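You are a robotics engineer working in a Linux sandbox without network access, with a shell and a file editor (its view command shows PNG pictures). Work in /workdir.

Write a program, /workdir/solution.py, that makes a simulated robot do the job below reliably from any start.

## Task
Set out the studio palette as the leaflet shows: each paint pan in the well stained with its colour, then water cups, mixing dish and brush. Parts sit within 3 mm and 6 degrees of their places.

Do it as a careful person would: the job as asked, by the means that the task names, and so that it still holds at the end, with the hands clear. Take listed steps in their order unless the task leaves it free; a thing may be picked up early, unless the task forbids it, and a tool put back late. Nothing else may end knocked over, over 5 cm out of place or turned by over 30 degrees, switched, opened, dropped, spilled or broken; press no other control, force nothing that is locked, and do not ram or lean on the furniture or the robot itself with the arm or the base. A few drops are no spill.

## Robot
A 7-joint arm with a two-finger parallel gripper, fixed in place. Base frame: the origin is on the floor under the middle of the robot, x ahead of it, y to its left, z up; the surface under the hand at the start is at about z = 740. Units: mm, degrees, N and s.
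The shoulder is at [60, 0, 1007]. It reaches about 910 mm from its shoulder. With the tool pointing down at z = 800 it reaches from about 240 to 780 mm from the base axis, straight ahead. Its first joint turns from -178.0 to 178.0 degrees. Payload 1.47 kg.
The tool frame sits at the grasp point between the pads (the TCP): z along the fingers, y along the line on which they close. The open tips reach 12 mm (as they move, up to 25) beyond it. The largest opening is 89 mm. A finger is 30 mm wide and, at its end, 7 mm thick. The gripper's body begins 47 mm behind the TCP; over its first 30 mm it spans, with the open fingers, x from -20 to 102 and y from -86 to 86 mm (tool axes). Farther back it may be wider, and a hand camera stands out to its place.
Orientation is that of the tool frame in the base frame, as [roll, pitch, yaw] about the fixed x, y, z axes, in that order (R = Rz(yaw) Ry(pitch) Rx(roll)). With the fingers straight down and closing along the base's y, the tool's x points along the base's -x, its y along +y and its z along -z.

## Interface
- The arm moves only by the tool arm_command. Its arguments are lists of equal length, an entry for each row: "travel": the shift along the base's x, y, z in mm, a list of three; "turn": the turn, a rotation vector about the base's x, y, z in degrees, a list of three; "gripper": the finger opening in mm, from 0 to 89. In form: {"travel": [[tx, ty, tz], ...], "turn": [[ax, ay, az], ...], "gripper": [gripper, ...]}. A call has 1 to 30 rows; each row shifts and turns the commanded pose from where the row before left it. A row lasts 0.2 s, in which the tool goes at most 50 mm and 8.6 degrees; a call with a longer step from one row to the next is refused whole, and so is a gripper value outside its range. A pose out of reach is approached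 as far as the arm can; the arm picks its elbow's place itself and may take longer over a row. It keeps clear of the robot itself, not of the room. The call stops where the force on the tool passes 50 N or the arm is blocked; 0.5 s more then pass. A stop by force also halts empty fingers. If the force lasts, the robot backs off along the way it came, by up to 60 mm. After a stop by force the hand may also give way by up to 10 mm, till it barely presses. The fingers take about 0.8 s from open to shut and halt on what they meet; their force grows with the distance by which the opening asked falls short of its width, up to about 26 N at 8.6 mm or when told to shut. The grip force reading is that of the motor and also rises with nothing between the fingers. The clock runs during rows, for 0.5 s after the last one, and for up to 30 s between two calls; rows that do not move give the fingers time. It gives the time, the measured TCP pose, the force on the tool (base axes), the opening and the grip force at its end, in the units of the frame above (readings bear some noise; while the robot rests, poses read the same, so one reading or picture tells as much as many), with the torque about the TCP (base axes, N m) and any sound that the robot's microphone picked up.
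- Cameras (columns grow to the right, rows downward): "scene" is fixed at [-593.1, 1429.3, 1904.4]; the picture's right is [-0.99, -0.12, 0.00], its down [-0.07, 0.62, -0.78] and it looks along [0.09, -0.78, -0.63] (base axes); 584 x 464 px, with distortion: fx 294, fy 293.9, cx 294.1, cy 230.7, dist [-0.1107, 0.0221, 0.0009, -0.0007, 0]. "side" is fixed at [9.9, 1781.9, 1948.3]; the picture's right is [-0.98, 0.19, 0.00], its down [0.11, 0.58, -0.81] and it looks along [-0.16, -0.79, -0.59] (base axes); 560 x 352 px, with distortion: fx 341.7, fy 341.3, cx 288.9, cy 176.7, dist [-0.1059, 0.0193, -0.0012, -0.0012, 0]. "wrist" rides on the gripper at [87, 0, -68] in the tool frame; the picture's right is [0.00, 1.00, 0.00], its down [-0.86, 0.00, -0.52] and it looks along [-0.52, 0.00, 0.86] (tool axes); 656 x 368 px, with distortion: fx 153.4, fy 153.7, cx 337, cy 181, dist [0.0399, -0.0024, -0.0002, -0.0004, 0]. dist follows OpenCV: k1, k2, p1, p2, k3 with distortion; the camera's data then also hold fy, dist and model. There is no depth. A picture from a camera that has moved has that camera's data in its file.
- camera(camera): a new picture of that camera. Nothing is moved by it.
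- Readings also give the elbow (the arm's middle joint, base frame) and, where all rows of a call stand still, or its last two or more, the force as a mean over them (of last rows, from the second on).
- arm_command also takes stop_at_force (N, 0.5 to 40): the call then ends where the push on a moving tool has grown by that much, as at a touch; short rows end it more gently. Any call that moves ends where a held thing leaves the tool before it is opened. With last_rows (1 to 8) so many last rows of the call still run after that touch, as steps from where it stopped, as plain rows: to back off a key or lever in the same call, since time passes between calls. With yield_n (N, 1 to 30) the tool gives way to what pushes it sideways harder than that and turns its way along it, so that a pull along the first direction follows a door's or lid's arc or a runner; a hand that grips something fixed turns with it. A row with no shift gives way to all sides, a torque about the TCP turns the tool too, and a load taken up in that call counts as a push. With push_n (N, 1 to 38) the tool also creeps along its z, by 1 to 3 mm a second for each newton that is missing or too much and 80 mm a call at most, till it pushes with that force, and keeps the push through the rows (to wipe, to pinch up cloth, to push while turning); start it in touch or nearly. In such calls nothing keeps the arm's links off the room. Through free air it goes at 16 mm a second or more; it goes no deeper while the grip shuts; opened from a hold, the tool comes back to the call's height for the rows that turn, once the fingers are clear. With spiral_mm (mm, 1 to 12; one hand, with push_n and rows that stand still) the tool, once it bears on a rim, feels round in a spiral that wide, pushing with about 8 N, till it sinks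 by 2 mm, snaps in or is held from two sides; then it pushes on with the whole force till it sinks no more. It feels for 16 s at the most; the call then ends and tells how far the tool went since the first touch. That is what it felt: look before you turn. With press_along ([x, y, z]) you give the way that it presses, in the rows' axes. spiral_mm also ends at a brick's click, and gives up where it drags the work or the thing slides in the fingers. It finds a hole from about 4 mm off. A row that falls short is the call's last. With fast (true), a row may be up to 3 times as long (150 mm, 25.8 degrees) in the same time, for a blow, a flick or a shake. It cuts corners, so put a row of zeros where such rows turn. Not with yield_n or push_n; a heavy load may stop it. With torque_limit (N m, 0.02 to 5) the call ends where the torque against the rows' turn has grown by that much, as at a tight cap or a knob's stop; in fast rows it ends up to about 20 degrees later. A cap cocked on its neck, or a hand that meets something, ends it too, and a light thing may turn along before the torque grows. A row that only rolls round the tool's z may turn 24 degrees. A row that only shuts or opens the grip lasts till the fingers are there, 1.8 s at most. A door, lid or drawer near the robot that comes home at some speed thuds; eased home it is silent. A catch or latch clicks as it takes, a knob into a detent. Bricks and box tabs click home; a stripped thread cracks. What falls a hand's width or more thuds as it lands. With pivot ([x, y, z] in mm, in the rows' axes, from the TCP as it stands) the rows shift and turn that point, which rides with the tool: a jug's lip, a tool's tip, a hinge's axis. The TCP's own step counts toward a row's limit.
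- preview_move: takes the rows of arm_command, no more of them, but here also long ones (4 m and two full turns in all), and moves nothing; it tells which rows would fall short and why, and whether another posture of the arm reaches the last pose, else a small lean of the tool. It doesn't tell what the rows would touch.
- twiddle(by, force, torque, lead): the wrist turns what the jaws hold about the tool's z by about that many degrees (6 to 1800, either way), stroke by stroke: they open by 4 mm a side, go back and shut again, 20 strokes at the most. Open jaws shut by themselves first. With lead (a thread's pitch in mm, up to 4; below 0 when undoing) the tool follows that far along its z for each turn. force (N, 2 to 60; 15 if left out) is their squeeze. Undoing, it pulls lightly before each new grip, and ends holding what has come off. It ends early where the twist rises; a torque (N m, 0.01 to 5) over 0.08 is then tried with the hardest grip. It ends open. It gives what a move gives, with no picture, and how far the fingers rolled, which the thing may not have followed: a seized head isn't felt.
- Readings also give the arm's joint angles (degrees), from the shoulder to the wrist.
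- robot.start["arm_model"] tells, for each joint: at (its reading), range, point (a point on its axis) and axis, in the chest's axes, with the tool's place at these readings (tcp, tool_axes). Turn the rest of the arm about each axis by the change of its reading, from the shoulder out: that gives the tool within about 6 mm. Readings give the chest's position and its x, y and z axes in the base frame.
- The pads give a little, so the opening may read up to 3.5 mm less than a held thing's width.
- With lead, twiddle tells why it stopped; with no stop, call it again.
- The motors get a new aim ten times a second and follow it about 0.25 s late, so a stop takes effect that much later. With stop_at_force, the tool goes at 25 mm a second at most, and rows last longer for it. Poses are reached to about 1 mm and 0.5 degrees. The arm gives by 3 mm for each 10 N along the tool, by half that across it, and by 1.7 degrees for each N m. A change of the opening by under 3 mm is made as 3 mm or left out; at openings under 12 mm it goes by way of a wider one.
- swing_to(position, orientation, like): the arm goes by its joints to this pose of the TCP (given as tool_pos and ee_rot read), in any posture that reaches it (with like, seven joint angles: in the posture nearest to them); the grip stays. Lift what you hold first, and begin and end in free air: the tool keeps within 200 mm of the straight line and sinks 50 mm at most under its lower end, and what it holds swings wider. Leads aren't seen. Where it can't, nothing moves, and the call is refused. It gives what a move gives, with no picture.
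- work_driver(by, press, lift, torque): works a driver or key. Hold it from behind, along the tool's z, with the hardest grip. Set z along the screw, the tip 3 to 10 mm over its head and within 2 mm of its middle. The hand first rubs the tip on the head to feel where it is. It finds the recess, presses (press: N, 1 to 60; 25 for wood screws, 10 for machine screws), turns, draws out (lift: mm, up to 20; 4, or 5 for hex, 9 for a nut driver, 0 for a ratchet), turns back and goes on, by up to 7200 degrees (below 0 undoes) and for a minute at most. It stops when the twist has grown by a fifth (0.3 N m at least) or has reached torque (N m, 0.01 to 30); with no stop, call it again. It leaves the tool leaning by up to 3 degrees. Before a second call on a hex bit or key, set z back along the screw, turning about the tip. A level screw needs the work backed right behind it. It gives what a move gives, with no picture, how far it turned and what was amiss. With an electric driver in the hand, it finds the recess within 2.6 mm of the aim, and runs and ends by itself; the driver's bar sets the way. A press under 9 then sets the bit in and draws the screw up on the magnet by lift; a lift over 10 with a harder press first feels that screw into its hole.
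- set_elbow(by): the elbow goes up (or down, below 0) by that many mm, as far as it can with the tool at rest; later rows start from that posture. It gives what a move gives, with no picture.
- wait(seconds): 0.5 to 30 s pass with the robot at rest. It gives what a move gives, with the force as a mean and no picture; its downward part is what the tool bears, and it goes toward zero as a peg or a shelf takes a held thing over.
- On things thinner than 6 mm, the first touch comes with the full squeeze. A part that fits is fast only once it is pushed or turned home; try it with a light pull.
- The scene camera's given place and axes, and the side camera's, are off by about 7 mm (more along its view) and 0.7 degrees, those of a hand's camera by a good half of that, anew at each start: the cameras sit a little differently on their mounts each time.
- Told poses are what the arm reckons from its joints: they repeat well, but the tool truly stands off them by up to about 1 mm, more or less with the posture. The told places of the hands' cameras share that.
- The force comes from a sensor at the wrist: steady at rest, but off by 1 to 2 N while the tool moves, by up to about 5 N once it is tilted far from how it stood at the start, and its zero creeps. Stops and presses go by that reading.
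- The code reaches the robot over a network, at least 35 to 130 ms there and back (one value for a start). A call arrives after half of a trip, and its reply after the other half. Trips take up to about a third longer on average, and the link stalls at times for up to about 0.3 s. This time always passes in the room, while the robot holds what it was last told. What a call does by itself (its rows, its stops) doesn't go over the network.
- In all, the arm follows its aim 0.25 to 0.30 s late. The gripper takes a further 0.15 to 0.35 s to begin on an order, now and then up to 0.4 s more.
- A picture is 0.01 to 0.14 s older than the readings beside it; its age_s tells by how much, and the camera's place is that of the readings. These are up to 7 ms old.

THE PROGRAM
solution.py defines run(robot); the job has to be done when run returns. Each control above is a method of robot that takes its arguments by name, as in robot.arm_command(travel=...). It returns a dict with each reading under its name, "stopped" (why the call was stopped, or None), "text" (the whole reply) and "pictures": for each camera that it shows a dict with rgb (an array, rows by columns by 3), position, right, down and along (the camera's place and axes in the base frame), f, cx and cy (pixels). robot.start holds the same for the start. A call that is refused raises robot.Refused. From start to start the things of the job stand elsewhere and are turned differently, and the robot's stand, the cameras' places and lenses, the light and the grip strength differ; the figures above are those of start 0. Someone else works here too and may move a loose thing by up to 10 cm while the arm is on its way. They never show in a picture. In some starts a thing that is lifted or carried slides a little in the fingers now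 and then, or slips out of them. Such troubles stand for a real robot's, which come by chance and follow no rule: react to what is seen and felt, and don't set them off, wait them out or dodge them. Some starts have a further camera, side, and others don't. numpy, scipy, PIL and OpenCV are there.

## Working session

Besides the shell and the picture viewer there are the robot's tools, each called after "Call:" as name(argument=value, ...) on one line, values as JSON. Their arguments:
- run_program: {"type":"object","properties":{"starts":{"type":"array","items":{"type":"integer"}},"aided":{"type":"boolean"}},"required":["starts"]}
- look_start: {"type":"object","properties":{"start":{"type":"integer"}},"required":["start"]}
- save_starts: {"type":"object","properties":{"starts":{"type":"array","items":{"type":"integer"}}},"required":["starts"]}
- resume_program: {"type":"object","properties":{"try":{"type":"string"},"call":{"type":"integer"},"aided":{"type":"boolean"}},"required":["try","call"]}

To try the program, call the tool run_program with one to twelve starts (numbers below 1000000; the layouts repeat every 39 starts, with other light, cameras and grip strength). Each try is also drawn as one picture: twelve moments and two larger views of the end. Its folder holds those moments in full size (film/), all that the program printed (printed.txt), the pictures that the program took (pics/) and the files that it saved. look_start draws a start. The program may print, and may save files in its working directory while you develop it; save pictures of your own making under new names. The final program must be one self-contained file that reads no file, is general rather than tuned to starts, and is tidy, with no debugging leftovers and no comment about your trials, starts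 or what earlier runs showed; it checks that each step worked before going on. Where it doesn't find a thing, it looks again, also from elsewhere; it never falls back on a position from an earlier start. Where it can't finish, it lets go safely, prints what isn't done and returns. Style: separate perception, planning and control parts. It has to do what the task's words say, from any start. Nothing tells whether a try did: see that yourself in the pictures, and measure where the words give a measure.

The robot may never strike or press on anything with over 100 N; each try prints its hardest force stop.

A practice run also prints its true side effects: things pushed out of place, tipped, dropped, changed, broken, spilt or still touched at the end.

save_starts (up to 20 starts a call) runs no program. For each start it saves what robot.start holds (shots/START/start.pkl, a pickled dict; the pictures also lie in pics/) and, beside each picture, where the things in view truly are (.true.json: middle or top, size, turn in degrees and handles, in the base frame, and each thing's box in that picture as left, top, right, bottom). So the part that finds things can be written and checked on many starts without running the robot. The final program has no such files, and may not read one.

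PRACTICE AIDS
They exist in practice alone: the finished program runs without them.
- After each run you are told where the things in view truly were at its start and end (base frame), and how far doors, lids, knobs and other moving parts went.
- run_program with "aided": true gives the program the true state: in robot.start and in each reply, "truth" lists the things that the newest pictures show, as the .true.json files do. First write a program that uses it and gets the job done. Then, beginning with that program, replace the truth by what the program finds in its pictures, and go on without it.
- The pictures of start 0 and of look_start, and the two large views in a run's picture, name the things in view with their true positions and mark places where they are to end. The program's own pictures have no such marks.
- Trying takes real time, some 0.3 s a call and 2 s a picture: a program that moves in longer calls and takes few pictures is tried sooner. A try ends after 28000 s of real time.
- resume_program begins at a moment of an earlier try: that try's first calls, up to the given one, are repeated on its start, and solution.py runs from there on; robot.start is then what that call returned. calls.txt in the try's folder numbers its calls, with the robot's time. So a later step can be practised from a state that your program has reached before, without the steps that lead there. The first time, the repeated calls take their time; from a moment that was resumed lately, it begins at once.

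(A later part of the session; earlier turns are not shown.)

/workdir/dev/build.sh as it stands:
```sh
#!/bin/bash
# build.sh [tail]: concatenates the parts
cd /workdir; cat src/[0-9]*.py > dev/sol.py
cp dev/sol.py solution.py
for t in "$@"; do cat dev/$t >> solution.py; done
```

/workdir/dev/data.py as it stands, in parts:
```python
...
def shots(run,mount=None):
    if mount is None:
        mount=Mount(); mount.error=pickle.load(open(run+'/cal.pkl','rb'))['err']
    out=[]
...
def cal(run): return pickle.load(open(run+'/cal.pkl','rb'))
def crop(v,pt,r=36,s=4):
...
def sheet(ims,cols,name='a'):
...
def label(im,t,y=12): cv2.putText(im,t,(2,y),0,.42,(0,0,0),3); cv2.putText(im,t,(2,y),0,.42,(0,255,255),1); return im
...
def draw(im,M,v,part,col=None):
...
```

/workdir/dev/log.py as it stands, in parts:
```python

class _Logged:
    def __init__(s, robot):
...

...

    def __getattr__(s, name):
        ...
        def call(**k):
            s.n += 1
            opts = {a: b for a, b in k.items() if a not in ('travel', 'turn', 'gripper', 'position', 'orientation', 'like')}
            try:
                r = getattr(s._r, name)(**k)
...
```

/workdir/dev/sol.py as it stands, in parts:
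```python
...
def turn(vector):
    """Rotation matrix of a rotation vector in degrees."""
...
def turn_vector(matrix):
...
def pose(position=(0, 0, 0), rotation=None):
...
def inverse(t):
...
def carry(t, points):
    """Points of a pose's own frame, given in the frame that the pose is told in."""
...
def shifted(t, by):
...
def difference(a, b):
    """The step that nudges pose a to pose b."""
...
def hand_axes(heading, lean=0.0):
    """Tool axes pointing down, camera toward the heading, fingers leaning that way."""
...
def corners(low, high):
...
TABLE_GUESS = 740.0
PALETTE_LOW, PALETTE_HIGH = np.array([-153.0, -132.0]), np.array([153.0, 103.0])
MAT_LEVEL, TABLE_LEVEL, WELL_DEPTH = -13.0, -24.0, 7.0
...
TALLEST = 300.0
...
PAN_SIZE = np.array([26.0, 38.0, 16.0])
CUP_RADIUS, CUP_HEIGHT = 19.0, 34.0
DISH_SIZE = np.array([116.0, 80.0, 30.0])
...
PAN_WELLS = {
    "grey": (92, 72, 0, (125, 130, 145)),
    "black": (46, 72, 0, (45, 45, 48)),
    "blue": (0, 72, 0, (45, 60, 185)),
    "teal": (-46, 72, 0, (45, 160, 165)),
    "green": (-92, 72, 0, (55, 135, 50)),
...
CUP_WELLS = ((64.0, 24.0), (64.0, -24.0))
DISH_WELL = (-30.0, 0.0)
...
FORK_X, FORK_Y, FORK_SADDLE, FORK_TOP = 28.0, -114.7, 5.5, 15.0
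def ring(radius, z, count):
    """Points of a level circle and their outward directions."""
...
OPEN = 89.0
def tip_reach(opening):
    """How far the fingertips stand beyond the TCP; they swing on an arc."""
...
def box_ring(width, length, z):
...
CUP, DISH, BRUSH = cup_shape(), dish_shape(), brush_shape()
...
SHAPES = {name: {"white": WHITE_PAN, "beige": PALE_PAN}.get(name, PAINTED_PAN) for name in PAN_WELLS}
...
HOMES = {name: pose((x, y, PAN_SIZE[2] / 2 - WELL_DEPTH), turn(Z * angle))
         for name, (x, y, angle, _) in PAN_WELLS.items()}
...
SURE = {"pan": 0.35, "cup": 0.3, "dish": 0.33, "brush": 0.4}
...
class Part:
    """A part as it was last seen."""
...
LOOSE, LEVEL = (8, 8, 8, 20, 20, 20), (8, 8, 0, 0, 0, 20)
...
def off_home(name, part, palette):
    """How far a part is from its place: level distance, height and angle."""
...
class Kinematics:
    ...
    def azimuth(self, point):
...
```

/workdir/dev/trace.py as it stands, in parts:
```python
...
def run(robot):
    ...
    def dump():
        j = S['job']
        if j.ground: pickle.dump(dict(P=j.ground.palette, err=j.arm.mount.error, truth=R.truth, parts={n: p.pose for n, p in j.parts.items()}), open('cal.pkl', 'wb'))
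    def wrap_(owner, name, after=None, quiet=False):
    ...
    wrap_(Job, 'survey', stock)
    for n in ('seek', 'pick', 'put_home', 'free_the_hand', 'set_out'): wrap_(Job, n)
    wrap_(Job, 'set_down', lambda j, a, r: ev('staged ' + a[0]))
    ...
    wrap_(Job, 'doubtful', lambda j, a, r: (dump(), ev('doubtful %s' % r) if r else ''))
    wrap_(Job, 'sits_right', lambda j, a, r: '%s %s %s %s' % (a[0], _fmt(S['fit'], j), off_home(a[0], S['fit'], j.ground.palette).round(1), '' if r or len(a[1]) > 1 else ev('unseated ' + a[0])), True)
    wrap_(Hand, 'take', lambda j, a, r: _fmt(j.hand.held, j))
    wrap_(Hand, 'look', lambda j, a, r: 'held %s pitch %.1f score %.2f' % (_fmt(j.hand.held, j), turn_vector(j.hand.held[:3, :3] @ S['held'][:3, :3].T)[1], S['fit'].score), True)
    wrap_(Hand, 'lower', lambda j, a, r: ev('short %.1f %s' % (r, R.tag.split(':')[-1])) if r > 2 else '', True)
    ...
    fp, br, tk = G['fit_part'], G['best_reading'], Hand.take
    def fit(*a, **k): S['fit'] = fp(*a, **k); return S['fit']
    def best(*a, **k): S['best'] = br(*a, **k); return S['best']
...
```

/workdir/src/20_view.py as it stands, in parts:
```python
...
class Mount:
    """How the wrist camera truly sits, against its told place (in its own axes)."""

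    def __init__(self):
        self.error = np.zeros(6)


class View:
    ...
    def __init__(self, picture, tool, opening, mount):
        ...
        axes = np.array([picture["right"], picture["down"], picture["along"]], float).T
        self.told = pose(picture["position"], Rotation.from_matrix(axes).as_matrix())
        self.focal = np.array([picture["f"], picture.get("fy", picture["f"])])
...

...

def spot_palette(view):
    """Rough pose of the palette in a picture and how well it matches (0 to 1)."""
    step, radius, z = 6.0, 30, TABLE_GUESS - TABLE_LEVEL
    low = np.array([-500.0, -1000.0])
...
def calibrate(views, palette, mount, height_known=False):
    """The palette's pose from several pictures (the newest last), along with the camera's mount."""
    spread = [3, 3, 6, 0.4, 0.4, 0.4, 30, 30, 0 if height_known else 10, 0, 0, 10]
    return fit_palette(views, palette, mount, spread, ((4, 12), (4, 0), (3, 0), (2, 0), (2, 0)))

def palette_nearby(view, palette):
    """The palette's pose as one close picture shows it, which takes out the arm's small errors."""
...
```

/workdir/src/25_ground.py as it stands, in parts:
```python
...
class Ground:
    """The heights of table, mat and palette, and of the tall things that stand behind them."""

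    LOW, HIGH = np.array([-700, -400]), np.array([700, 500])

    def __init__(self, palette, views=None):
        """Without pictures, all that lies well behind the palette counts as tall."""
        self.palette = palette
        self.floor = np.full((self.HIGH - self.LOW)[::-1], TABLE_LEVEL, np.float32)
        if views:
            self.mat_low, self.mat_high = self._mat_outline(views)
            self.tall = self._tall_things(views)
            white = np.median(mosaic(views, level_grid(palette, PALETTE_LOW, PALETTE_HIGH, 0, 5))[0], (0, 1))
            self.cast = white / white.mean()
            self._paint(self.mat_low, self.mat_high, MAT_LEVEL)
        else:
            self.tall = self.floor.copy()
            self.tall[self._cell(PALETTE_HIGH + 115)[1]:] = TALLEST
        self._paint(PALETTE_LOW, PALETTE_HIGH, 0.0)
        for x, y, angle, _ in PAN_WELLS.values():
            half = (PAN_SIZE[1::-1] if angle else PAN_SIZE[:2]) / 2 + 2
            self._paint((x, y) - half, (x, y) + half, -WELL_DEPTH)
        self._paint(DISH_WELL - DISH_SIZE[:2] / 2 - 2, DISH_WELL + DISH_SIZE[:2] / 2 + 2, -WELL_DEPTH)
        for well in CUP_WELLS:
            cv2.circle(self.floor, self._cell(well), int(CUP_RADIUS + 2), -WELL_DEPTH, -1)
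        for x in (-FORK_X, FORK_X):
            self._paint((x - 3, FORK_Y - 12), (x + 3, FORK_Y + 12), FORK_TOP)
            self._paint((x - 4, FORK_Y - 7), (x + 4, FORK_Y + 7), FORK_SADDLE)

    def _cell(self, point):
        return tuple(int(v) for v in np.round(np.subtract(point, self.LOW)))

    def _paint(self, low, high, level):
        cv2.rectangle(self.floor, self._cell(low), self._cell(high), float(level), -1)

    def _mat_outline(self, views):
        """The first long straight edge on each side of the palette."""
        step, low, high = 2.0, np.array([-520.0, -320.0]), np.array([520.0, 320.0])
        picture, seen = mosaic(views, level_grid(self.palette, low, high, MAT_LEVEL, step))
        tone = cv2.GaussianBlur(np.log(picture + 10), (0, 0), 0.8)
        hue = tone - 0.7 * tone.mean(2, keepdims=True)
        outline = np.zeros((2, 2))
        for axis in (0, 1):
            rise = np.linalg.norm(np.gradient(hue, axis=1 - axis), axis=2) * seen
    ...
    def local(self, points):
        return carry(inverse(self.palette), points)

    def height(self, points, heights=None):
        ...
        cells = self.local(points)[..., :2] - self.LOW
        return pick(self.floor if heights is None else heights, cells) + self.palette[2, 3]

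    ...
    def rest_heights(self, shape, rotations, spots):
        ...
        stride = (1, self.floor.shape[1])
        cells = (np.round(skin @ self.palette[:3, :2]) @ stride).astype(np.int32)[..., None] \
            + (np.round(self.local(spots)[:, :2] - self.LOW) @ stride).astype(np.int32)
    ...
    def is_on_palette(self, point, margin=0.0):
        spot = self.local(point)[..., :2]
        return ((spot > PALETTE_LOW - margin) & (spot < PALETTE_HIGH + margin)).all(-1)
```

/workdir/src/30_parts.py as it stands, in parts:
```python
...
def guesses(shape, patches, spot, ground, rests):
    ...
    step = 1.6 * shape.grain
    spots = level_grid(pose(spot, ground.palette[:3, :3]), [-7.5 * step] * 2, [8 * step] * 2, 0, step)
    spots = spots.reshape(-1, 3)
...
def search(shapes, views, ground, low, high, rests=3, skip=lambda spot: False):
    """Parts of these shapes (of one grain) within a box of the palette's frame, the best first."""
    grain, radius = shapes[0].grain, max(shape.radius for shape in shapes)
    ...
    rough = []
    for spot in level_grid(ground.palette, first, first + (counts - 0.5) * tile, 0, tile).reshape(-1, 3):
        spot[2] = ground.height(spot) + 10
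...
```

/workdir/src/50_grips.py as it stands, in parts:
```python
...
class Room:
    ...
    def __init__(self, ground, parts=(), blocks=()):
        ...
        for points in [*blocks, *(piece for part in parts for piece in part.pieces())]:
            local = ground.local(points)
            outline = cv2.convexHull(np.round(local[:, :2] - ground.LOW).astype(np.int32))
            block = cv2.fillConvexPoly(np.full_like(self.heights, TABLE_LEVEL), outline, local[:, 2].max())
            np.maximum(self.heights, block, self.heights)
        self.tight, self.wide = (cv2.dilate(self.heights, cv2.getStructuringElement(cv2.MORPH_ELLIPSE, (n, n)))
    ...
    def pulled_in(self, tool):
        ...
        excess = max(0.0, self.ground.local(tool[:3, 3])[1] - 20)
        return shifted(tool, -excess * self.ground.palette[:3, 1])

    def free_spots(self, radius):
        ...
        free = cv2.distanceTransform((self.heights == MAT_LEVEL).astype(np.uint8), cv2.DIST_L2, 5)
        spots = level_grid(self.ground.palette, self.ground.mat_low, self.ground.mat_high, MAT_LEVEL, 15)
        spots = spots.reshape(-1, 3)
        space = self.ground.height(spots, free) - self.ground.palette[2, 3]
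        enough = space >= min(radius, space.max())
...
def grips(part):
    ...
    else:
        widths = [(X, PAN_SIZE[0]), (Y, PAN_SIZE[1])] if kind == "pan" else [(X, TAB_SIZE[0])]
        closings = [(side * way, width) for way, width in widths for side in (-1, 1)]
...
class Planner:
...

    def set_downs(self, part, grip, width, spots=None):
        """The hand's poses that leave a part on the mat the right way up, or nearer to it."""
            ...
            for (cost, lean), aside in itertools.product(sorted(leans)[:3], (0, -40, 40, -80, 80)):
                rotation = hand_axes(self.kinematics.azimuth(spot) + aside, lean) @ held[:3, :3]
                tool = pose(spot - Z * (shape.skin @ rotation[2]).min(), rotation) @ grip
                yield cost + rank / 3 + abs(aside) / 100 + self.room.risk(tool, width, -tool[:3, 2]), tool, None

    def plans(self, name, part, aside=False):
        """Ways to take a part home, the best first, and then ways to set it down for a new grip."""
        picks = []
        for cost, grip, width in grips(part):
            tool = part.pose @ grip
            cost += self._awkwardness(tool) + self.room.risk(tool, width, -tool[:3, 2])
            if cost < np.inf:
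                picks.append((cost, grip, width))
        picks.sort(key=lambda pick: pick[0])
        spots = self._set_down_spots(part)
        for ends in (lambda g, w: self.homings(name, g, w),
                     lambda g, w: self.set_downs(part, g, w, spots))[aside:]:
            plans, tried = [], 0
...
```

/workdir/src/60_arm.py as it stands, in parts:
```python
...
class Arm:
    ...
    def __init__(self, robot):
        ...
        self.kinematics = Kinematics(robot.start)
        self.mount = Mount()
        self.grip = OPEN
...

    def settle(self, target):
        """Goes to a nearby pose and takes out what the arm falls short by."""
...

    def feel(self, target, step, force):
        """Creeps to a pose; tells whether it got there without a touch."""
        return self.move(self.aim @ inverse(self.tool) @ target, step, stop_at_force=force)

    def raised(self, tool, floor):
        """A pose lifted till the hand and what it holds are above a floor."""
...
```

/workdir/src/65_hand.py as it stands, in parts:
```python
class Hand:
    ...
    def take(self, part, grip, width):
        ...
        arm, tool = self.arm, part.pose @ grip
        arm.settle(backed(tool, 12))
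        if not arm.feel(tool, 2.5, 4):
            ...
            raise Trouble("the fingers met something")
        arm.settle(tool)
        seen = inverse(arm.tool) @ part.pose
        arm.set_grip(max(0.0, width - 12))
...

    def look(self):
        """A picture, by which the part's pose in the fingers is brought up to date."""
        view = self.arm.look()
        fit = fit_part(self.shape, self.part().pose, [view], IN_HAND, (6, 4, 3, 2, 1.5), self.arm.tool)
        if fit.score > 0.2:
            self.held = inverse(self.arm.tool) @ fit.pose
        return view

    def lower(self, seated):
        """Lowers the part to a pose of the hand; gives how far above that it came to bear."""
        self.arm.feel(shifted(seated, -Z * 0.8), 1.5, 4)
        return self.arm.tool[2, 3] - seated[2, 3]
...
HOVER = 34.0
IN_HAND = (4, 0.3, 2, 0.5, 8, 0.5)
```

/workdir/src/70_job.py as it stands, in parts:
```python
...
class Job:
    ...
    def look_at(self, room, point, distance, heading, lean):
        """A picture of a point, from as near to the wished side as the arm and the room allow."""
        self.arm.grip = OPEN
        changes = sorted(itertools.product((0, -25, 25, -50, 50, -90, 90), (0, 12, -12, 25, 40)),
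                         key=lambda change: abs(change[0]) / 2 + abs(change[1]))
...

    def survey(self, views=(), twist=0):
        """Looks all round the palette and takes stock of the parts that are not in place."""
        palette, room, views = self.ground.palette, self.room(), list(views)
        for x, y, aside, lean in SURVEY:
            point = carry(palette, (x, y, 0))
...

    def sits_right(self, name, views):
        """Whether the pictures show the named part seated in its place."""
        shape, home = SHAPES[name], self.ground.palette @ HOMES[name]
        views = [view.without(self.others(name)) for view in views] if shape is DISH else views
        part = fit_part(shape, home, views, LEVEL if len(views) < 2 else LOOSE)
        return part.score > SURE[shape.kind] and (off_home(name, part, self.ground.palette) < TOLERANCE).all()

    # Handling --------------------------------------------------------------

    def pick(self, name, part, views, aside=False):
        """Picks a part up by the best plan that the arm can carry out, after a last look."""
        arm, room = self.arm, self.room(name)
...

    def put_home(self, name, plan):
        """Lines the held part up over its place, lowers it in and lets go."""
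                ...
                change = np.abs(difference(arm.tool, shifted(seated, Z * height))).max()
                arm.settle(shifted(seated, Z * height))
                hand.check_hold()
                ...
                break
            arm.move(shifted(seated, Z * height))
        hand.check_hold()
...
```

```bash
cd /workdir && python3 - <<'E'
import re
def sub(f,a,b,n=1):
    s=open(f).read(); assert s.count(a)>=1,(f,a); open(f,'w').write(s.replace(a,b) if n==0 else s.replace(a,b,n))
sub('src/20_view.py','''    """How the wrist camera truly sits, against its told place (in its own axes)."""

    def __init__(self):
        self.error''','''    """The wrist camera's told place on the hand, and how far it truly sits off it (in its own axes)."""

    def __init__(self, picture, tool):
        self.place = carry(inverse(tool), picture["position"])
        self.error''')
sub('src/20_view.py','self.told = pose(picture["position"], ','self.told = pose(carry(tool, mount.place), ')
sub('src/20_view.py','spread = [3, 3, 6, 0.4','spread = [4, 4, 6, 0.4')
sub('src/60_arm.py','self.mount = Mount()','self.mount = Mount(robot.start["pictures"]["wrist"], reading_pose(robot.start))')
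s=open('src/60_arm.py').read()
a=s.index('    def settle('); b=s.index('    def raised(')
s=s[:a]+'''    def feel(self, target, step, force):
        """Creeps to a pose; tells whether it got there without a touch."""
        return self.move(target, step, stop_at_force=force)

'''+s[b:]
open('src/60_arm.py','w').write(s)
sub('src/65_hand.py','arm.settle(backed(tool, 12))','arm.move(backed(tool, 12))')
sub('src/65_hand.py','        arm.settle(tool)\n','')
sub('src/70_job.py','arm.settle(shifted(seated, Z * height))','arm.move(shifted(seated, Z * height))')

# ground with a movable palette
s=open('src/25_ground.py').read()
a=s.index('    def __init__(self, palette, views=None)'); b=s.index('    def _mat_outline')
s=s[:a]+'''    def __init__(self, palette, views=None):
        """Without pictures, all that lies well behind the palette counts as tall."""
        self.frame = self.palette = palette
        self.bare = np.full((self.HIGH - self.LOW)[::-1], TABLE_LEVEL, np.float32)
        if views:
            self.mat_low, self.mat_high = self._mat_outline(views)
            self.tall = self._tall_things(views)
            white = np.median(mosaic(views, level_grid(palette, PALETTE_LOW, PALETTE_HIGH, 0, 5))[0], (0, 1))
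            self.cast = white / white.mean()
            self.paint(self.bare, carry(palette, corners((*self.mat_low, 0), (*self.mat_high, 0))), MAT_LEVEL)
        else:
            self.tall = self.bare.copy()
            self.tall[int(PALETTE_HIGH[1] + 115 - self.LOW[1]):] = TALLEST
        self.lay_palette(palette)

    def lay_palette(self, palette):
        """Takes the palette, which may slide on the mat, to lie at this pose."""
        self.palette, self.floor = palette, self.bare.copy()

        def box(middle, half, level):
            self.paint(self.floor, carry(palette, box_ring(*np.multiply(half, 2), 0) + (*middle, 0)), level)

        box((PALETTE_HIGH + PALETTE_LOW) / 2, (PALETTE_HIGH - PALETTE_LOW) / 2, 0.0)
        box(DISH_WELL, DISH_SIZE[:2] / 2 + 2, -WELL_DEPTH)
        for x, y, angle, _ in PAN_WELLS.values():
            box((x, y), (PAN_SIZE[1::-1] if angle else PAN_SIZE[:2]) / 2 + 2, -WELL_DEPTH)
        for well in CUP_WELLS:
            self.paint(self.floor, carry(palette, ring(CUP_RADIUS + 2, 0, 24)[0] + (*well, 0)), -WELL_DEPTH)
        for x in (-FORK_X, FORK_X):
            box((x, FORK_Y), (3, 12), FORK_TOP)
            box((x, FORK_Y), (4, 7), FORK_SADDLE)

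    def paint(self, heights, points, level):
        """Sets a map of heights to a level within the outline of some points."""
        cells = np.round(self.local(points)[:, :2] - self.LOW).astype(np.int32)
        return cv2.fillConvexPoly(heights, cv2.convexHull(cells), float(level))

'''+s[b:]
s=s.replace('level_grid(self.palette,','level_grid(self.frame,').replace('carry(inverse(self.palette), points)','carry(inverse(self.frame), points)')
s=s.replace('+ self.palette[2, 3]','+ self.frame[2, 3]').replace('skin @ self.palette[:3, :2]','skin @ self.frame[:3, :2]')
s=s.replace('spot = self.local(point)[..., :2]\n        return ((spot','spot = carry(inverse(self.palette), point)[..., :2]\n        return ((spot')
s=s.replace('''    """The heights of table, mat and palette, and of the tall things that stand behind them."""''','''    """The heights of table, mat and palette, and of the tall things that stand behind them.

    Its maps keep the frame that the palette had when they were made.
    """''')
open('src/25_ground.py','w').write(s)
sub('src/30_parts.py','ground.palette[:3, :3]','ground.frame[:3, :3]')
sub('src/30_parts.py','level_grid(ground.palette,','level_grid(ground.frame,')
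sub('src/30_parts.py',"the palette's frame","the ground's frame",0)
sub('src/50_grips.py','''            local = ground.local(points)
            outline = cv2.convexHull(np.round(local[:, :2] - ground.LOW).astype(np.int32))
            block = cv2.fillConvexPoly(np.full_like(self.heights, TABLE_LEVEL), outline, local[:, 2].max())
''','''            block = ground.paint(np.full_like(self.heights, TABLE_LEVEL), points, ground.local(points)[:, 2].max())
''')
sub('src/50_grips.py','-excess * self.ground.palette[:3, 1]','-excess * self.ground.frame[:3, 1]')
sub('src/50_grips.py','level_grid(self.ground.palette,','level_grid(self.ground.frame,')
sub('src/50_grips.py','- self.ground.palette[2, 3]','- self.ground.frame[2, 3]')
sub('dev/data.py',"mount=Mount(); mount.error=pickle.load(open(run+'/cal.pkl','rb'))['err']","d=pickle.load(open(run+'/shots.pkl','rb')); mount=Mount(d,reading_pose(d)); c=cal(run); mount.error=c['err']; mount.place=c.get('place',mount.place)")
sub('dev/trace.py',"err=j.arm.mount.error,","err=j.arm.mount.error, place=j.arm.mount.place, frame=j.ground.frame,")
sub('dev/log.py',"            s.n += 1\n","            s.n += 1\n            if s.n > BUDGET[0] or time.time() - s.t0 > BUDGET[1]: raise RuntimeError('dev budget')\n")
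sub('dev/log.py',"class _Logged:","BUDGET = [1100, 1800]\n\n\nclass _Logged:")
E
dev/build.sh log.py trace.py; cd dev; export OMP_NUM_THREADS=1; cat > t22.py <<'E'
from data import *
V=shots('../runs/009_start0'); m=V[0].mount; P=cal('../runs/009_start0')['P']
P=pose((445.6,130.4,763.9),turn(Z*-90.1))
P,s=calibrate(V[:8],P,m,True); print(P[:3,3],s,m.error,m.place)
for v in V: v.refresh()
last=None; ims=[]
for i,v in enumerate(V):
    if v.tag.startswith('put_home') and last!='put_home':
        name=v.tag.split(':')[1]; S=SHAPES[name]; w=v.opening
        R=np.diag([1.,-1,-1]) if w>32 else np.diag([1.,-1,-1])@turn(Z*90)
        f=fit_part(S,v.tool@pose((0,0,tip_reach(w)),R),[v],IN_HAND,(6,4,3,2,1.5),v.tool)
        h=inverse(v.tool)@f.pose
        print(i,name,'w%.1f'%w,h[:3,3].round(1),turn_vector(h[:3,:3]@R.T).round(1),'%.2f'%f.score)
        if i in (30,36,42,49,88,104,112,176,192,200,214,250):
            im,M=crop(v,f.centre,r=40,s=4); ims.append(label(draw(im,M,v,f),str(i)))
    last=v.tag.split(':')[0]
sheet(ims,4)
E
python3 t22.py
```

```text
[445.38986473 130.37523208 763.9       ] 0.9751674107142857 [ 0.03406507 -0.8567365  -9.30567245 -0.30216558  0.10713359 -0.02317566] [ 84.5   0.3 -68.4]
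30 grey w38.0 [-1.7  0.  24.4] [-0.  -1.6  0. ] 0.37
36 black w38.0 [-0.3  0.  24.8] [ 0.  -2.4 -0. ] 0.41
42 blue w38.0 [-1.   0.  23.8] [ 0.  -3.5 -0. ] 0.61
49 blue w38.0 [-0.3  0.  25.5] [-0.1  0.6  0.1] 0.59
57 blue w38.0 [ 1.1 -0.  25.5] [-0.   1.8  0. ] 0.61
65 blue w38.0 [-0.1  0.  25.6] [-0.1  0.6  0.1] 0.60
72 blue w38.0 [-0.4 -0.  24.8] [ 0.   2.7 -0. ] 0.57
88 blue w26.0 [-2.4  0.  24.5] [ 0.  -5.6 -0. ] 0.50
96 blue w38.0 [-0.2  0.  25.5] [-0.  -0.2  0. ] 0.57
104 teal w38.0 [-0.4 -0.  25. ] [-0.  -1.1  0. ] 0.52
112 green w38.0 [-0.7  0.  24.6] [-0.  -3.6  0. ] 0.39
121 green w38.0 [ 0.6  0.  24.7] [-0.  -0.9  0. ] 0.40
128 green w38.0 [-0.1  0.  24.7] [-0.  -1.8  0.1] 0.40
135 green w38.0 [-0.6  0.  24.6] [-0.  -2.5  0. ] 0.40
142 green w38.0 [-0.6  0.  24.6] [-0.1 -1.5  0.1] 0.39
148 green w38.0 [-0.4 -0.  24.7] [-0.  -1.8  0. ] 0.38
155 green w38.0 [-1.1  0.  24.6] [-0.1 -4.3  0.1] 0.38
164 green w38.0 [-0.3 -0.  24.7] [-0.  -1.6  0. ] 0.40
170 green w38.0 [ 0.8  0.  24.8] [ 0.  -2.2 -0. ] 0.42
176 white w38.0 [ 0.6  0.  24.7] [ 0.  -0.1 -0. ] 0.07
187 white w38.0 [-0.1 -0.  24.5] [ 0.   2.6 -0. ] 0.08
192 white w38.0 [-0.5 -0.  24.4] [ 0.   1.6 -0. ] 0.09
200 beige w38.0 [-0.9  0.  25. ] [ 0.  -4.1 -0. ] 0.25
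214 purple w26.0 [-1.9  0.  25. ] [-0. -1.  0.] 0.38
220 purple w26.0 [-0.3  0.  25.3] [ 0.  -0.7  0. ] 0.41
227 purple w26.0 [-0.2 -0.  25.2] [ 0.  -0.7 -0. ] 0.36
233 purple w26.0 [ 0.4 -0.  25.4] [ 0.  -2.1 -0. ] 0.41
241 purple w26.0 [-0.3 -0.  25.2] [-0.  -1.2 -0. ] 0.42
250 brown w38.0 [ 2.3  0.  25.4] [-0.  -2.8  0. ] 0.46
259 brown w38.0 [-0.9  0.  24.2] [-0.1 -2.   0.1] 0.55
```

View /workdir/view/a.png

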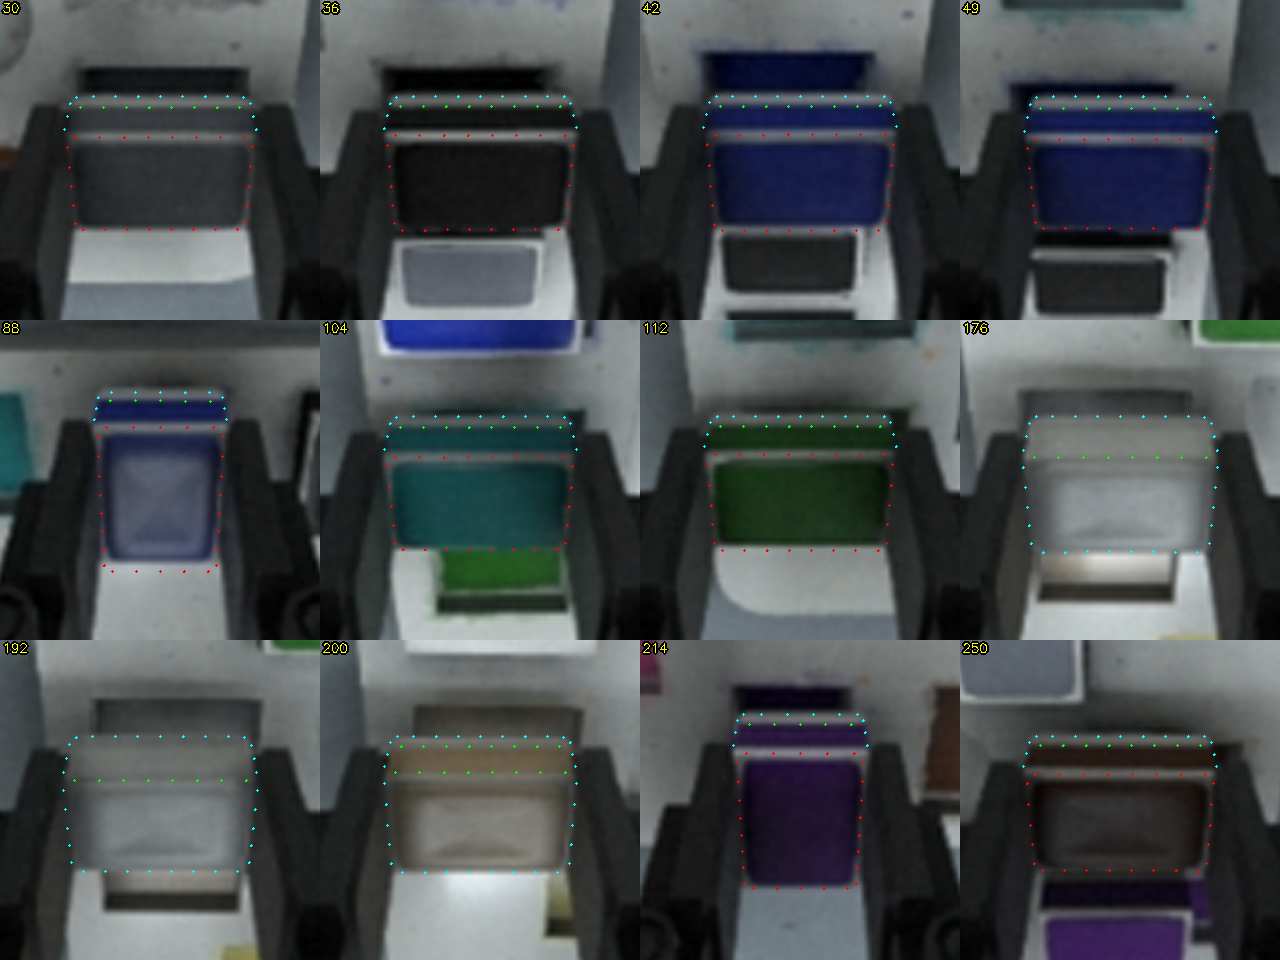

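```bash
cd /workdir && cat > dev/ed.py <<'E'
def sub(f,a,b,n=1):
    f='/workdir/'+f; s=open(f).read(); assert s.count(a)>=1,(f,a); open(f,'w').write(s.replace(a,b) if n==0 else s.replace(a,b,n))
def between(f,a,b,new):
    f='/workdir/'+f; s=open(f).read(); i=s.index(a); j=s.index(b,i) if b else len(s); open(f,'w').write(s[:i]+new+s[j:])
E
cd dev && python3 - <<'E'
from ed import *
between('src/65_hand.py','    def look(self):','    def lower(','''    def look(self):
        """A picture, by which the part's pose in the fingers is brought up to date."""
        view, where = self.arm.look(), self.part().pose
        firm = fit_part(self.shape, where, [view], HELD_FAST, (2, 1.5), view.tool)
        slid = fit_part(self.shape, where, [view], SLID, (8, 6, 4, 3, 2, 1.5), view.tool)
        best = slid if slid.score > 1.2 * firm.score + 0.05 else firm
        if best.score > 0.2:
            self.held = inverse(view.tool) @ best.pose
        return view

''')
sub('src/65_hand.py','IN_HAND = (4, 0.3, 2, 0.5, 8, 0.5)','HELD_FAST, SLID = (0.5, 0, 0.2, 0, 0.3, 0), (4, 0.3, 4, 0.5, 8, 0.5)')
between('src/20_view.py','def palette_nearby',None,'''def palette_nearby(view, palette, far=False):
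    """The palette's pose as one picture shows it, which also takes out the arm's small errors."""
    spread = [0] * 6 + ([20, 20, 0, 0, 0, 8] if far else [2, 2, 0, 0, 0, 0.5])
    stages = ((4, 12 * far), (2.5, 0), (2, 0))
    return fit_palette([view], palette, view.mount, spread, stages)


''')
sub('src/70_job.py','''        self.arm.grip = OPEN
        changes''','''        if self.hand.held is None:
            self.arm.grip = OPEN
        changes''')
sub('src/70_job.py','''    def survey(self''','''    def palette_in(self, view, hidden=()):
        """The palette's pose as a close picture shows it, or None; notes it if the palette has slid."""
        view = view.without([*hidden, *(self.parts[name] for name in self.placed)])
        for far in (False, True):
            palette, share = palette_nearby(view, self.ground.palette, far)
            if share > 0.65:
                if np.abs(difference(self.ground.palette, palette) * (1, 1, 1, 1, 1, 2)).max() > 1:
                    self.lay_palette(palette)
                return palette
        return None

    def lay_palette(self, palette):
        self.ground.lay_palette(palette)
        self.parts.update({name: Part(SHAPES[name], palette @ HOMES[name]) for name in self.placed})

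    def find_palette_again(self):
        """Looks from high above for a palette that is not where it was."""
        centre = self.ground.palette[:3, 3]
        for aside in (0, 50, -50):
            for view in self.look_at(self.room(), centre, 260, self.kinematics.azimuth(centre) + aside, 10):
                rough = spot_palette(view, centre[2])[0]
                palette, share = palette_nearby(view.without(self.others()), rough, True)
                if share > 0.5:
                    return self.lay_palette(palette)
        raise Trouble("the palette is not in sight")

    def survey(self''')
sub('src/20_view.py','def spot_palette(view):','def spot_palette(view, z=TABLE_GUESS - TABLE_LEVEL):')
sub('src/20_view.py','step, radius, z = 6.0, 30, TABLE_GUESS - TABLE_LEVEL','step, radius = 6.0, 30')
between('src/70_job.py','    def sits_right','    # Handling','''    def sits_right(self, name, views):
        """Whether the pictures show the named part seated in its place."""
        shape = SHAPES[name]
        palette = self.palette_in(views[0], [self.parts[name]]) if views else None
        if palette is None:
            return False
        views = [view.without(self.others(name)) for view in views] if shape is DISH else views
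        part = fit_part(shape, palette @ HOMES[name], views, LEVEL if len(views) < 2 else LOOSE)
        return part.score > SURE[shape.kind] and (off_home(name, part, palette) < TOLERANCE).all()

''')
between('src/70_job.py','    def put_home','    def set_down','''    def line_up(self, name, home, height):
        """Holds the part so high over its place; gives the hand's pose that will seat it."""
        arm, hand = self.arm, self.hand
        for _ in range(4):
            over = shifted(self.ground.palette @ home @ inverse(hand.held), Z * height)
            if np.abs(difference(arm.aim, over)).max() > 12:
                self.carry_to(name, shifted(over, -Z * height), height)
            view = hand.look()
            hand.check_hold()
            palette = self.palette_in(view, [hand.part()])
            if palette is None:
                self.find_palette_again()
                continue
            seated = palette @ home @ inverse(hand.held)
            change = np.abs(difference(arm.aim, shifted(seated, Z * height))).max()
            if change <= 12:
                arm.move(shifted(seated, Z * height))
            if change < 3:
                return seated
        raise Trouble("the part could not be lined up")

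    def put_home(self, name, plan):
        """Lines the held part up over its place, lowers it in and lets go."""
        arm, hand = self.arm, self.hand
        height = WELL_DEPTH + 8
        for attempt in range(3):
            seated = self.line_up(name, plan.home, height)
            short = hand.lower(seated)
            if short > 3 and attempt and hand.shape is not BRUSH:
                short = hand.jiggle(seated)
            hand.check_hold()
            if short < 3:
                self.parts[name] = hand.let_go(Z)
                return
            arm.move(shifted(seated, Z * height))
        raise Trouble("the part does not go in")

''')
sub('src/70_job.py','''        palette, room, views = self.ground.palette, self.room(), list(views)
''','''        palette, room, views = self.ground.palette, self.room(), list(views)
''')
# planner
sub('src/50_grips.py','''[(X, PAN_SIZE[0]), (Y, PAN_SIZE[1])] if''','''list(zip((X, Y, Z), PAN_SIZE)) if''')
sub('src/50_grips.py','''                rotation = hand_axes(self.kinematics.azimuth(spot) + aside, lean) @ held[:3, :3]
                tool = pose(spot - Z * (shape.skin @ rotation[2]).min(), rotation) @ grip
                yield cost + rank / 3 + abs(aside) / 100 + self.room.risk(tool, width, -tool[:3, 2]), tool, None
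''','''                rotation = hand_axes(self.kinematics.azimuth(spot) + aside, lean) @ held[:3, :3]
                yield self._on_the_mat(shape, spot, rotation, grip, width, cost + rank / 3 + abs(aside) / 100)

    def shifts(self, part, grip, width, spots=None):
        """The hand's poses that leave a part as it lies, but where there is room and an easy reach."""
        for rank, spot in enumerate(spots or self._set_down_spots(part)):
            for aside in (0, -40, 40):
                angle = self.kinematics.azimuth(spot) - self.kinematics.azimuth(part.centre) + aside
                rotation = turn(Z * angle) @ part.pose[:3, :3]
                yield self._on_the_mat(part.shape, spot, rotation, grip, width, rank / 3 + abs(aside) / 100)

    def _on_the_mat(self, shape, spot, rotation, grip, width, cost):
        tool = pose(spot - Z * (shape.skin @ rotation[2]).min(), rotation) @ grip
        return cost + self.room.risk(tool, width, -tool[:3, 2]), tool, None
''')
sub('src/50_grips.py','''                     lambda g, w: self.set_downs(part, g, w, spots))[aside:]:''','''                     lambda g, w: self.set_downs(part, g, w, spots),
                     lambda g, w: self.shifts(part, g, w, spots))[aside:]:''')
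sub('dev/trace.py',"for n in ('seek',","for n in ('find_palette_again', 'seek',")
sub('dev/trace.py',"    wrap_(Hand, 'look', lambda j, a, r: 'held %s pitch %.1f score %.2f' % (_fmt(j.hand.held, j), turn_vector(j.hand.held[:3, :3] @ S['held'][:3, :3].T)[1], S['fit'].score), True)",
"""    def dh(h): return '%s p%.1f' % ((h[:3, 3] - S['held'][:3, 3]).round(1), turn_vector(h[:3, :3] @ S['held'][:3, :3].T)[1])
    wrap_(Hand, 'look', lambda j, a, r: 'held %s | firm %.2f slid %.2f %s %s' % (dh(j.hand.held), S['prev'].score, S['fit'].score, dh(inverse(r.tool) @ S['fit'].pose), ev('slid %s %s' % (R.tag.split(':')[-1], dh(j.hand.held))) if np.abs(difference(S['held'], j.hand.held)).max() > 1.5 else ''), True)
    wrap_(Job, 'lay_palette', lambda j, a, r: np.round(difference(j.ground.frame, a[0]), 1), True)""")
sub('dev/trace.py',"def fit(*a, **k): S['fit'] =","def fit(*a, **k): S['prev'] = S.get('fit'); S['fit'] =")
sub('dev/trace.py',"'%s %s %s %s' % (a[0], _fmt(S['fit'], j), off_home(a[0], S['fit'], j.ground.palette).round(1), ''","'%s %s %s %s' % (a[0], _fmt(S['fit'], j), off_home(a[0], S['fit'], j.ground.palette).round(1), ''")
sub('dev/log.py','BUDGET = [1100, 1800]','BUDGET = [800, 1200]')
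E
cd ..; dev/build.sh log.py trace.py; python3 -c "import solution"
```

```text
(no output)
```

Call:
run_program(starts=[0,39], aided=true)

```text
start 0: the program ran to its end; ended at 87 s after 77 calls; force stops 0; side effects: none; picture: runs/011_start0/film.png
truly, at the start (base frame, mm): green paint pan middle [374.0, -117.0, 759.0], turned -11.0 degrees; teal paint pan middle [345.0, -197.0, 759.0], turned 137.0 degrees; blue paint pan middle [510.0, -211.0, 759.0], turned -123.0 degrees; black paint pan middle [295.0, 426.0, 759.0], turned 88.0 degrees; grey paint pan middle [404.0, -221.0, 759.0], turned -17.0 degrees; brown paint pan middle [286.0, 508.0, 756.0], turned 143.0 degrees; purple paint pan middle [259.0, 143.0, 757.0], turned 129.0 degrees; pink paint pan middle [586.0, 335.0, 759.0], turned 26.0 degrees; red paint pan middle [607.0, -137.0, 759.0], turned 146.0 degrees; orange paint pan middle [269.0, -60.0, 759.0], turned -141.0 degrees; gold paint pan middle [516.0, -160.0, 759.0], turned -90.0 degrees; yellow paint pan middle [369.0, 493.0, 759.0], turned -86.0 degrees; beige paint pan middle [390.0, 397.0, 759.0], turned -99.0 degrees; white paint pan middle [465.0, -75.0, 759.0], turned -81.0 degrees; mixing dish middle [479.0, 430.0, 766.0], turned -83.0 degrees; small water cup middle [569.0, -72.0, 768.0], turned 162.0 degrees
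truly, at the end (base frame, mm): green paint pan middle [374.0, -117.0, 759.0], turned -11.0 degrees; teal paint pan middle [345.0, -197.0, 759.0], turned 137.0 degrees; blue paint pan middle [510.0, -211.0, 759.0], turned -123.0 degrees; black paint pan middle [295.0, 426.0, 759.0], turned 88.0 degrees; grey paint pan middle [404.0, -221.0, 759.0], turned -17.0 degrees; brown paint pan middle [286.0, 508.0, 756.0], turned 143.0 degrees; purple paint pan middle [259.0, 143.0, 757.0], turned 129.0 degrees; pink paint pan middle [586.0, 335.0, 759.0], turned 26.0 degrees; red paint pan middle [607.0, -137.0, 759.0], turned 146.0 degrees; orange paint pan middle [269.0, -60.0, 759.0], turned -141.0 degrees; gold paint pan middle [516.0, -160.0, 759.0], turned -90.0 degrees; yellow paint pan middle [369.0, 493.0, 759.0], turned -87.0 degrees; beige paint pan middle [390.0, 397.0, 759.0], turned -99.0 degrees; white paint pan middle [465.0, -75.0, 759.0], turned -81.0 degrees; mixing dish middle [479.0, 430.0, 766.0], turned -83.0 degrees; small water cup middle [569.0, -72.0, 768.0], turned 162.0 degrees
^^^^^^^^^^
  File "solution.py", line 2090, in g
    try: r = f(*a, **k)
             ~^^^^^^^^^
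  File "solution.py", line 1759, in survey
    self.ground = ground = Ground(palette, views)
                           ~~~~~~^^^^^^^^^^^^^^^^
  File "solution.py", line 663, in __init__
    self.tall = self._tall_things(views)
                ~~~~~~~~~~~~~~~~~^^^^^^^
  File "solution.py", line 729, in _tall_things
    return cv2.resize(heights, self.floor.shape[::-1], interpolation=cv2.INTER_LINEAR)
                               ^^^^^^^^^^
AttributeError: 'Ground' object has no attribute 'floor'

56s

start 39: the program ran to its end; ended at 88 s after 77 calls; force stops 0; side effects: none; picture: runs/011_start39/film.png
truly, at the start (base frame, mm): green paint pan middle [374.0, -117.0, 759.0], turned -11.0 degrees; teal paint pan middle [345.0, -197.0, 759.0], turned 137.0 degrees; blue paint pan middle [510.0, -211.0, 759.0], turned -123.0 degrees; black paint pan middle [295.0, 426.0, 759.0], turned 88.0 degrees; grey paint pan middle [404.0, -221.0, 759.0], turned -17.0 degrees; brown paint pan middle [286.0, 508.0, 756.0], turned 143.0 degrees; purple paint pan middle [259.0, 143.0, 757.0], turned 129.0 degrees; pink paint pan middle [586.0, 335.0, 759.0], turned 26.0 degrees; red paint pan middle [607.0, -137.0, 759.0], turned 146.0 degrees; orange paint pan middle [269.0, -60.0, 759.0], turned -141.0 degrees; gold paint pan middle [516.0, -160.0, 759.0], turned -90.0 degrees; yellow paint pan middle [369.0, 493.0, 759.0], turned -86.0 degrees; beige paint pan middle [390.0, 397.0, 759.0], turned -99.0 degrees; white paint pan middle [465.0, -75.0, 759.0], turned -81.0 degrees; mixing dish middle [479.0, 430.0, 766.0], turned -83.0 degrees; small water cup middle [569.0, -72.0, 768.0], turned 162.0 degrees
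truly, at the end (base frame, mm): green paint pan middle [374.0, -117.0, 759.0], turned -11.0 degrees; teal paint pan middle [345.0, -197.0, 759.0], turned 137.0 degrees; blue paint pan middle [510.0, -211.0, 759.0], turned -123.0 degrees; black paint pan middle [295.0, 426.0, 759.0], turned 88.0 degrees; grey paint pan middle [404.0, -221.0, 759.0], turned -17.0 degrees; brown paint pan middle [286.0, 508.0, 756.0], turned 143.0 degrees; purple paint pan middle [259.0, 143.0, 757.0], turned 129.0 degrees; pink paint pan middle [586.0, 335.0, 759.0], turned 26.0 degrees; red paint pan middle [607.0, -137.0, 759.0], turned 146.0 degrees; orange paint pan middle [269.0, -60.0, 759.0], turned -141.0 degrees; gold paint pan middle [516.0, -160.0, 759.0], turned -90.0 degrees; yellow paint pan middle [369.0, 493.0, 759.0], turned -86.0 degrees; beige paint pan middle [390.0, 397.0, 759.0], turned -99.0 degrees; white paint pan middle [465.0, -75.0, 759.0], turned -81.0 degrees; mixing dish middle [479.0, 430.0, 766.0], turned -83.0 degrees; small water cup middle [569.0, -72.0, 768.0], turned 162.0 degrees
^^^^^^^^^^
  File "solution.py", line 2090, in g
    try: r = f(*a, **k)
             ~^^^^^^^^^
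  File "solution.py", line 1759, in survey
    self.ground = ground = Ground(palette, views)
                           ~~~~~~^^^^^^^^^^^^^^^^
  File "solution.py", line 663, in __init__
    self.tall = self._tall_things(views)
                ~~~~~~~~~~~~~~~~~^^^^^^^
  File "solution.py", line 729, in _tall_things
    return cv2.resize(heights, self.floor.shape[::-1], interpolation=cv2.INTER_LINEAR)
                               ^^^^^^^^^^
AttributeError: 'Ground' object has no attribute 'floor'

57s
```

```bash
cd /workdir/dev && python3 - <<'E'
from ed import *
sub('src/25_ground.py','self.floor.shape[::-1]','self.bare.shape[::-1]')
E
cd ..; dev/build.sh log.py trace.py; cd dev; export OMP_NUM_THREADS=1; cat > t26.py <<'E'
from data import *
import sys
r=sys.argv[1]; V=shots(r)[:23]; C=cal(r); G=Ground(C.get('frame',C['P']),V); print(G.mat_low,G.mat_high)
pts=level_grid(G.frame,(-520,-300),(520,400),TABLE_LEVEL,1.)
im=np.clip(mosaic(V,pts)[0],0,255).astype(np.uint8)[...,::-1].copy()
t=G.height(pts,G.tall)-G.frame[2,3]; f=G.height(pts)-G.frame[2,3]
im[cv2.Canny((t>-20).astype(np.uint8)*255,50,100)>0]=(0,0,255); im[cv2.Canny(((f+30)*5).astype(np.uint8),20,40)>0]=(0,255,0)
cv2.imwrite('/workdir/view/a.png',im[::-1])
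E
python3 t26.py ../runs/011_start39
```

```text
[-370. -180.] [370. 170.]
```

View /workdir/view/a.png

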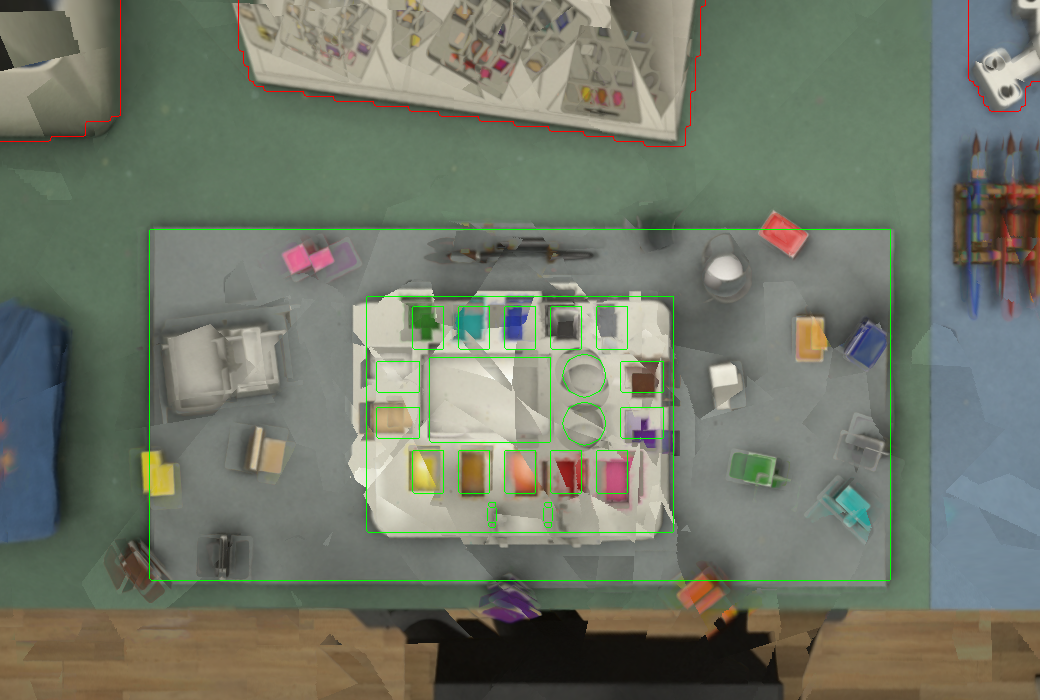

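Call:
run_program(starts=[0], aided=true)

```text
start 0: the program ran to its end; ended at 1084 s after 800 calls; force stops 0; side effects: none; picture: runs/012_start0/film.png
truly, at the start (base frame, mm): green paint pan middle [374.0, -117.0, 759.0], turned -11.0 degrees; teal paint pan middle [345.0, -197.0, 759.0], turned 137.0 degrees; blue paint pan middle [510.0, -211.0, 759.0], turned -123.0 degrees; black paint pan middle [295.0, 426.0, 759.0], turned 88.0 degrees; grey paint pan middle [404.0, -221.0, 759.0], turned -17.0 degrees; brown paint pan middle [286.0, 508.0, 756.0], turned 143.0 degrees; purple paint pan middle [259.0, 143.0, 757.0], turned 129.0 degrees; pink paint pan middle [586.0, 335.0, 759.0], turned 26.0 degrees; red paint pan middle [607.0, -137.0, 759.0], turned 146.0 degrees; orange paint pan middle [269.0, -60.0, 759.0], turned -141.0 degrees; gold paint pan middle [516.0, -160.0, 759.0], turned -90.0 degrees; yellow paint pan middle [369.0, 493.0, 759.0], turned -86.0 degrees; beige paint pan middle [390.0, 397.0, 759.0], turned -99.0 degrees; white paint pan middle [465.0, -75.0, 759.0], turned -81.0 degrees; mixing dish middle [479.0, 430.0, 766.0], turned -83.0 degrees; small water cup middle [569.0, -72.0, 768.0], turned 162.0 degrees
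truly, at the end (base frame, mm): green paint pan middle [499.0, 209.0, 765.0], turned 88.0 degrees; teal paint pan middle [498.0, 163.0, 765.0], turned 88.0 degrees; blue paint pan middle [496.0, 117.0, 765.0], turned -92.0 degrees; black paint pan middle [495.0, 71.0, 765.0], turned 88.0 degrees; brown paint pan middle [443.0, -4.0, 765.0], turned -2.0 degrees; purple paint pan middle [398.0, -2.0, 765.0], turned 178.0 degrees; pink paint pan middle [586.0, 335.0, 759.0], turned 26.0 degrees; red paint pan middle [607.0, -137.0, 759.0], turned 146.0 degrees; orange paint pan middle [269.0, -60.0, 759.0], turned -141.0 degrees; gold paint pan middle [353.0, 167.0, 765.0], turned -92.0 degrees; yellow paint pan middle [354.0, 213.0, 765.0], turned -92.0 degrees; beige paint pan middle [405.0, 242.0, 765.0], turned 178.0 degrees; white paint pan middle [450.0, 240.0, 765.0], turned -2.0 degrees; mixing dish middle [479.0, 430.0, 766.0], turned -83.0 degrees; small water cup middle [569.0, -72.0, 768.0], turned 162.0 degrees; small water cup middle [609.0, -8.0, 768.0], turned -171.0 degrees
self.joints) and self._glide(target, room, then):
                                                       ~~~~~~~~~~~^^^^^^^^^^^^^^^^^^^^
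  File "solution.py", line 1545, in _glide
    if not self.follow(poses):
           ~~~~~~~~~~~^^^^^^^
  File "solution.py", line 1481, in follow
    reading = self.robot.arm_command(**self._rows(part), **options)
  File "solution.py", line 2037, in call
    if s.n > BUDGET[0] or time.time() - s.t0 > BUDGET[1]: raise RuntimeError('dev budget')
                                                          ^^^^^^^^^^^^^^^^^^^^^^^^^^^^^^^^
RuntimeError: dev budget

1218s short 5.0 grey #107; short 4.1 black #133; short 5.5 black #137; jiggled 0.3 #138; slid blue [ 1.3  0.  -4. ] p-6.6 #158; slid blue [ 0.3  0.  -1.2] p-1.9 #160; slid blue [ 0.2  0.  -1.2] p-1.9 #162; short 6.1 blue #164; slid blue [ 3.   0.  -6.6] p-8.4 #166; slid blue [ 3.   0.  -6.6] p-8.4 #168; short 13.6 blue #170; jiggled 8.7 #171; slid blue [ 3.1  0.  -6.6] p-8.4 #173; short 8.7 blue #175; jiggled 8.9 #176; put_home:blue the part does not go in #177; staged blue #183; slid blue [ 2.6  0.  -6.8] p-7.7 #199; slid blue [ 1.6  0.  -3.5] p-1.5 #201; slid blue [ 1.6  0.  -3.5] p-1.5 #203; short 2.9 blue #205; short 4.1 teal #227; short 4.2 green #253; short 5.0 white #279; short 4.0 white #2
```

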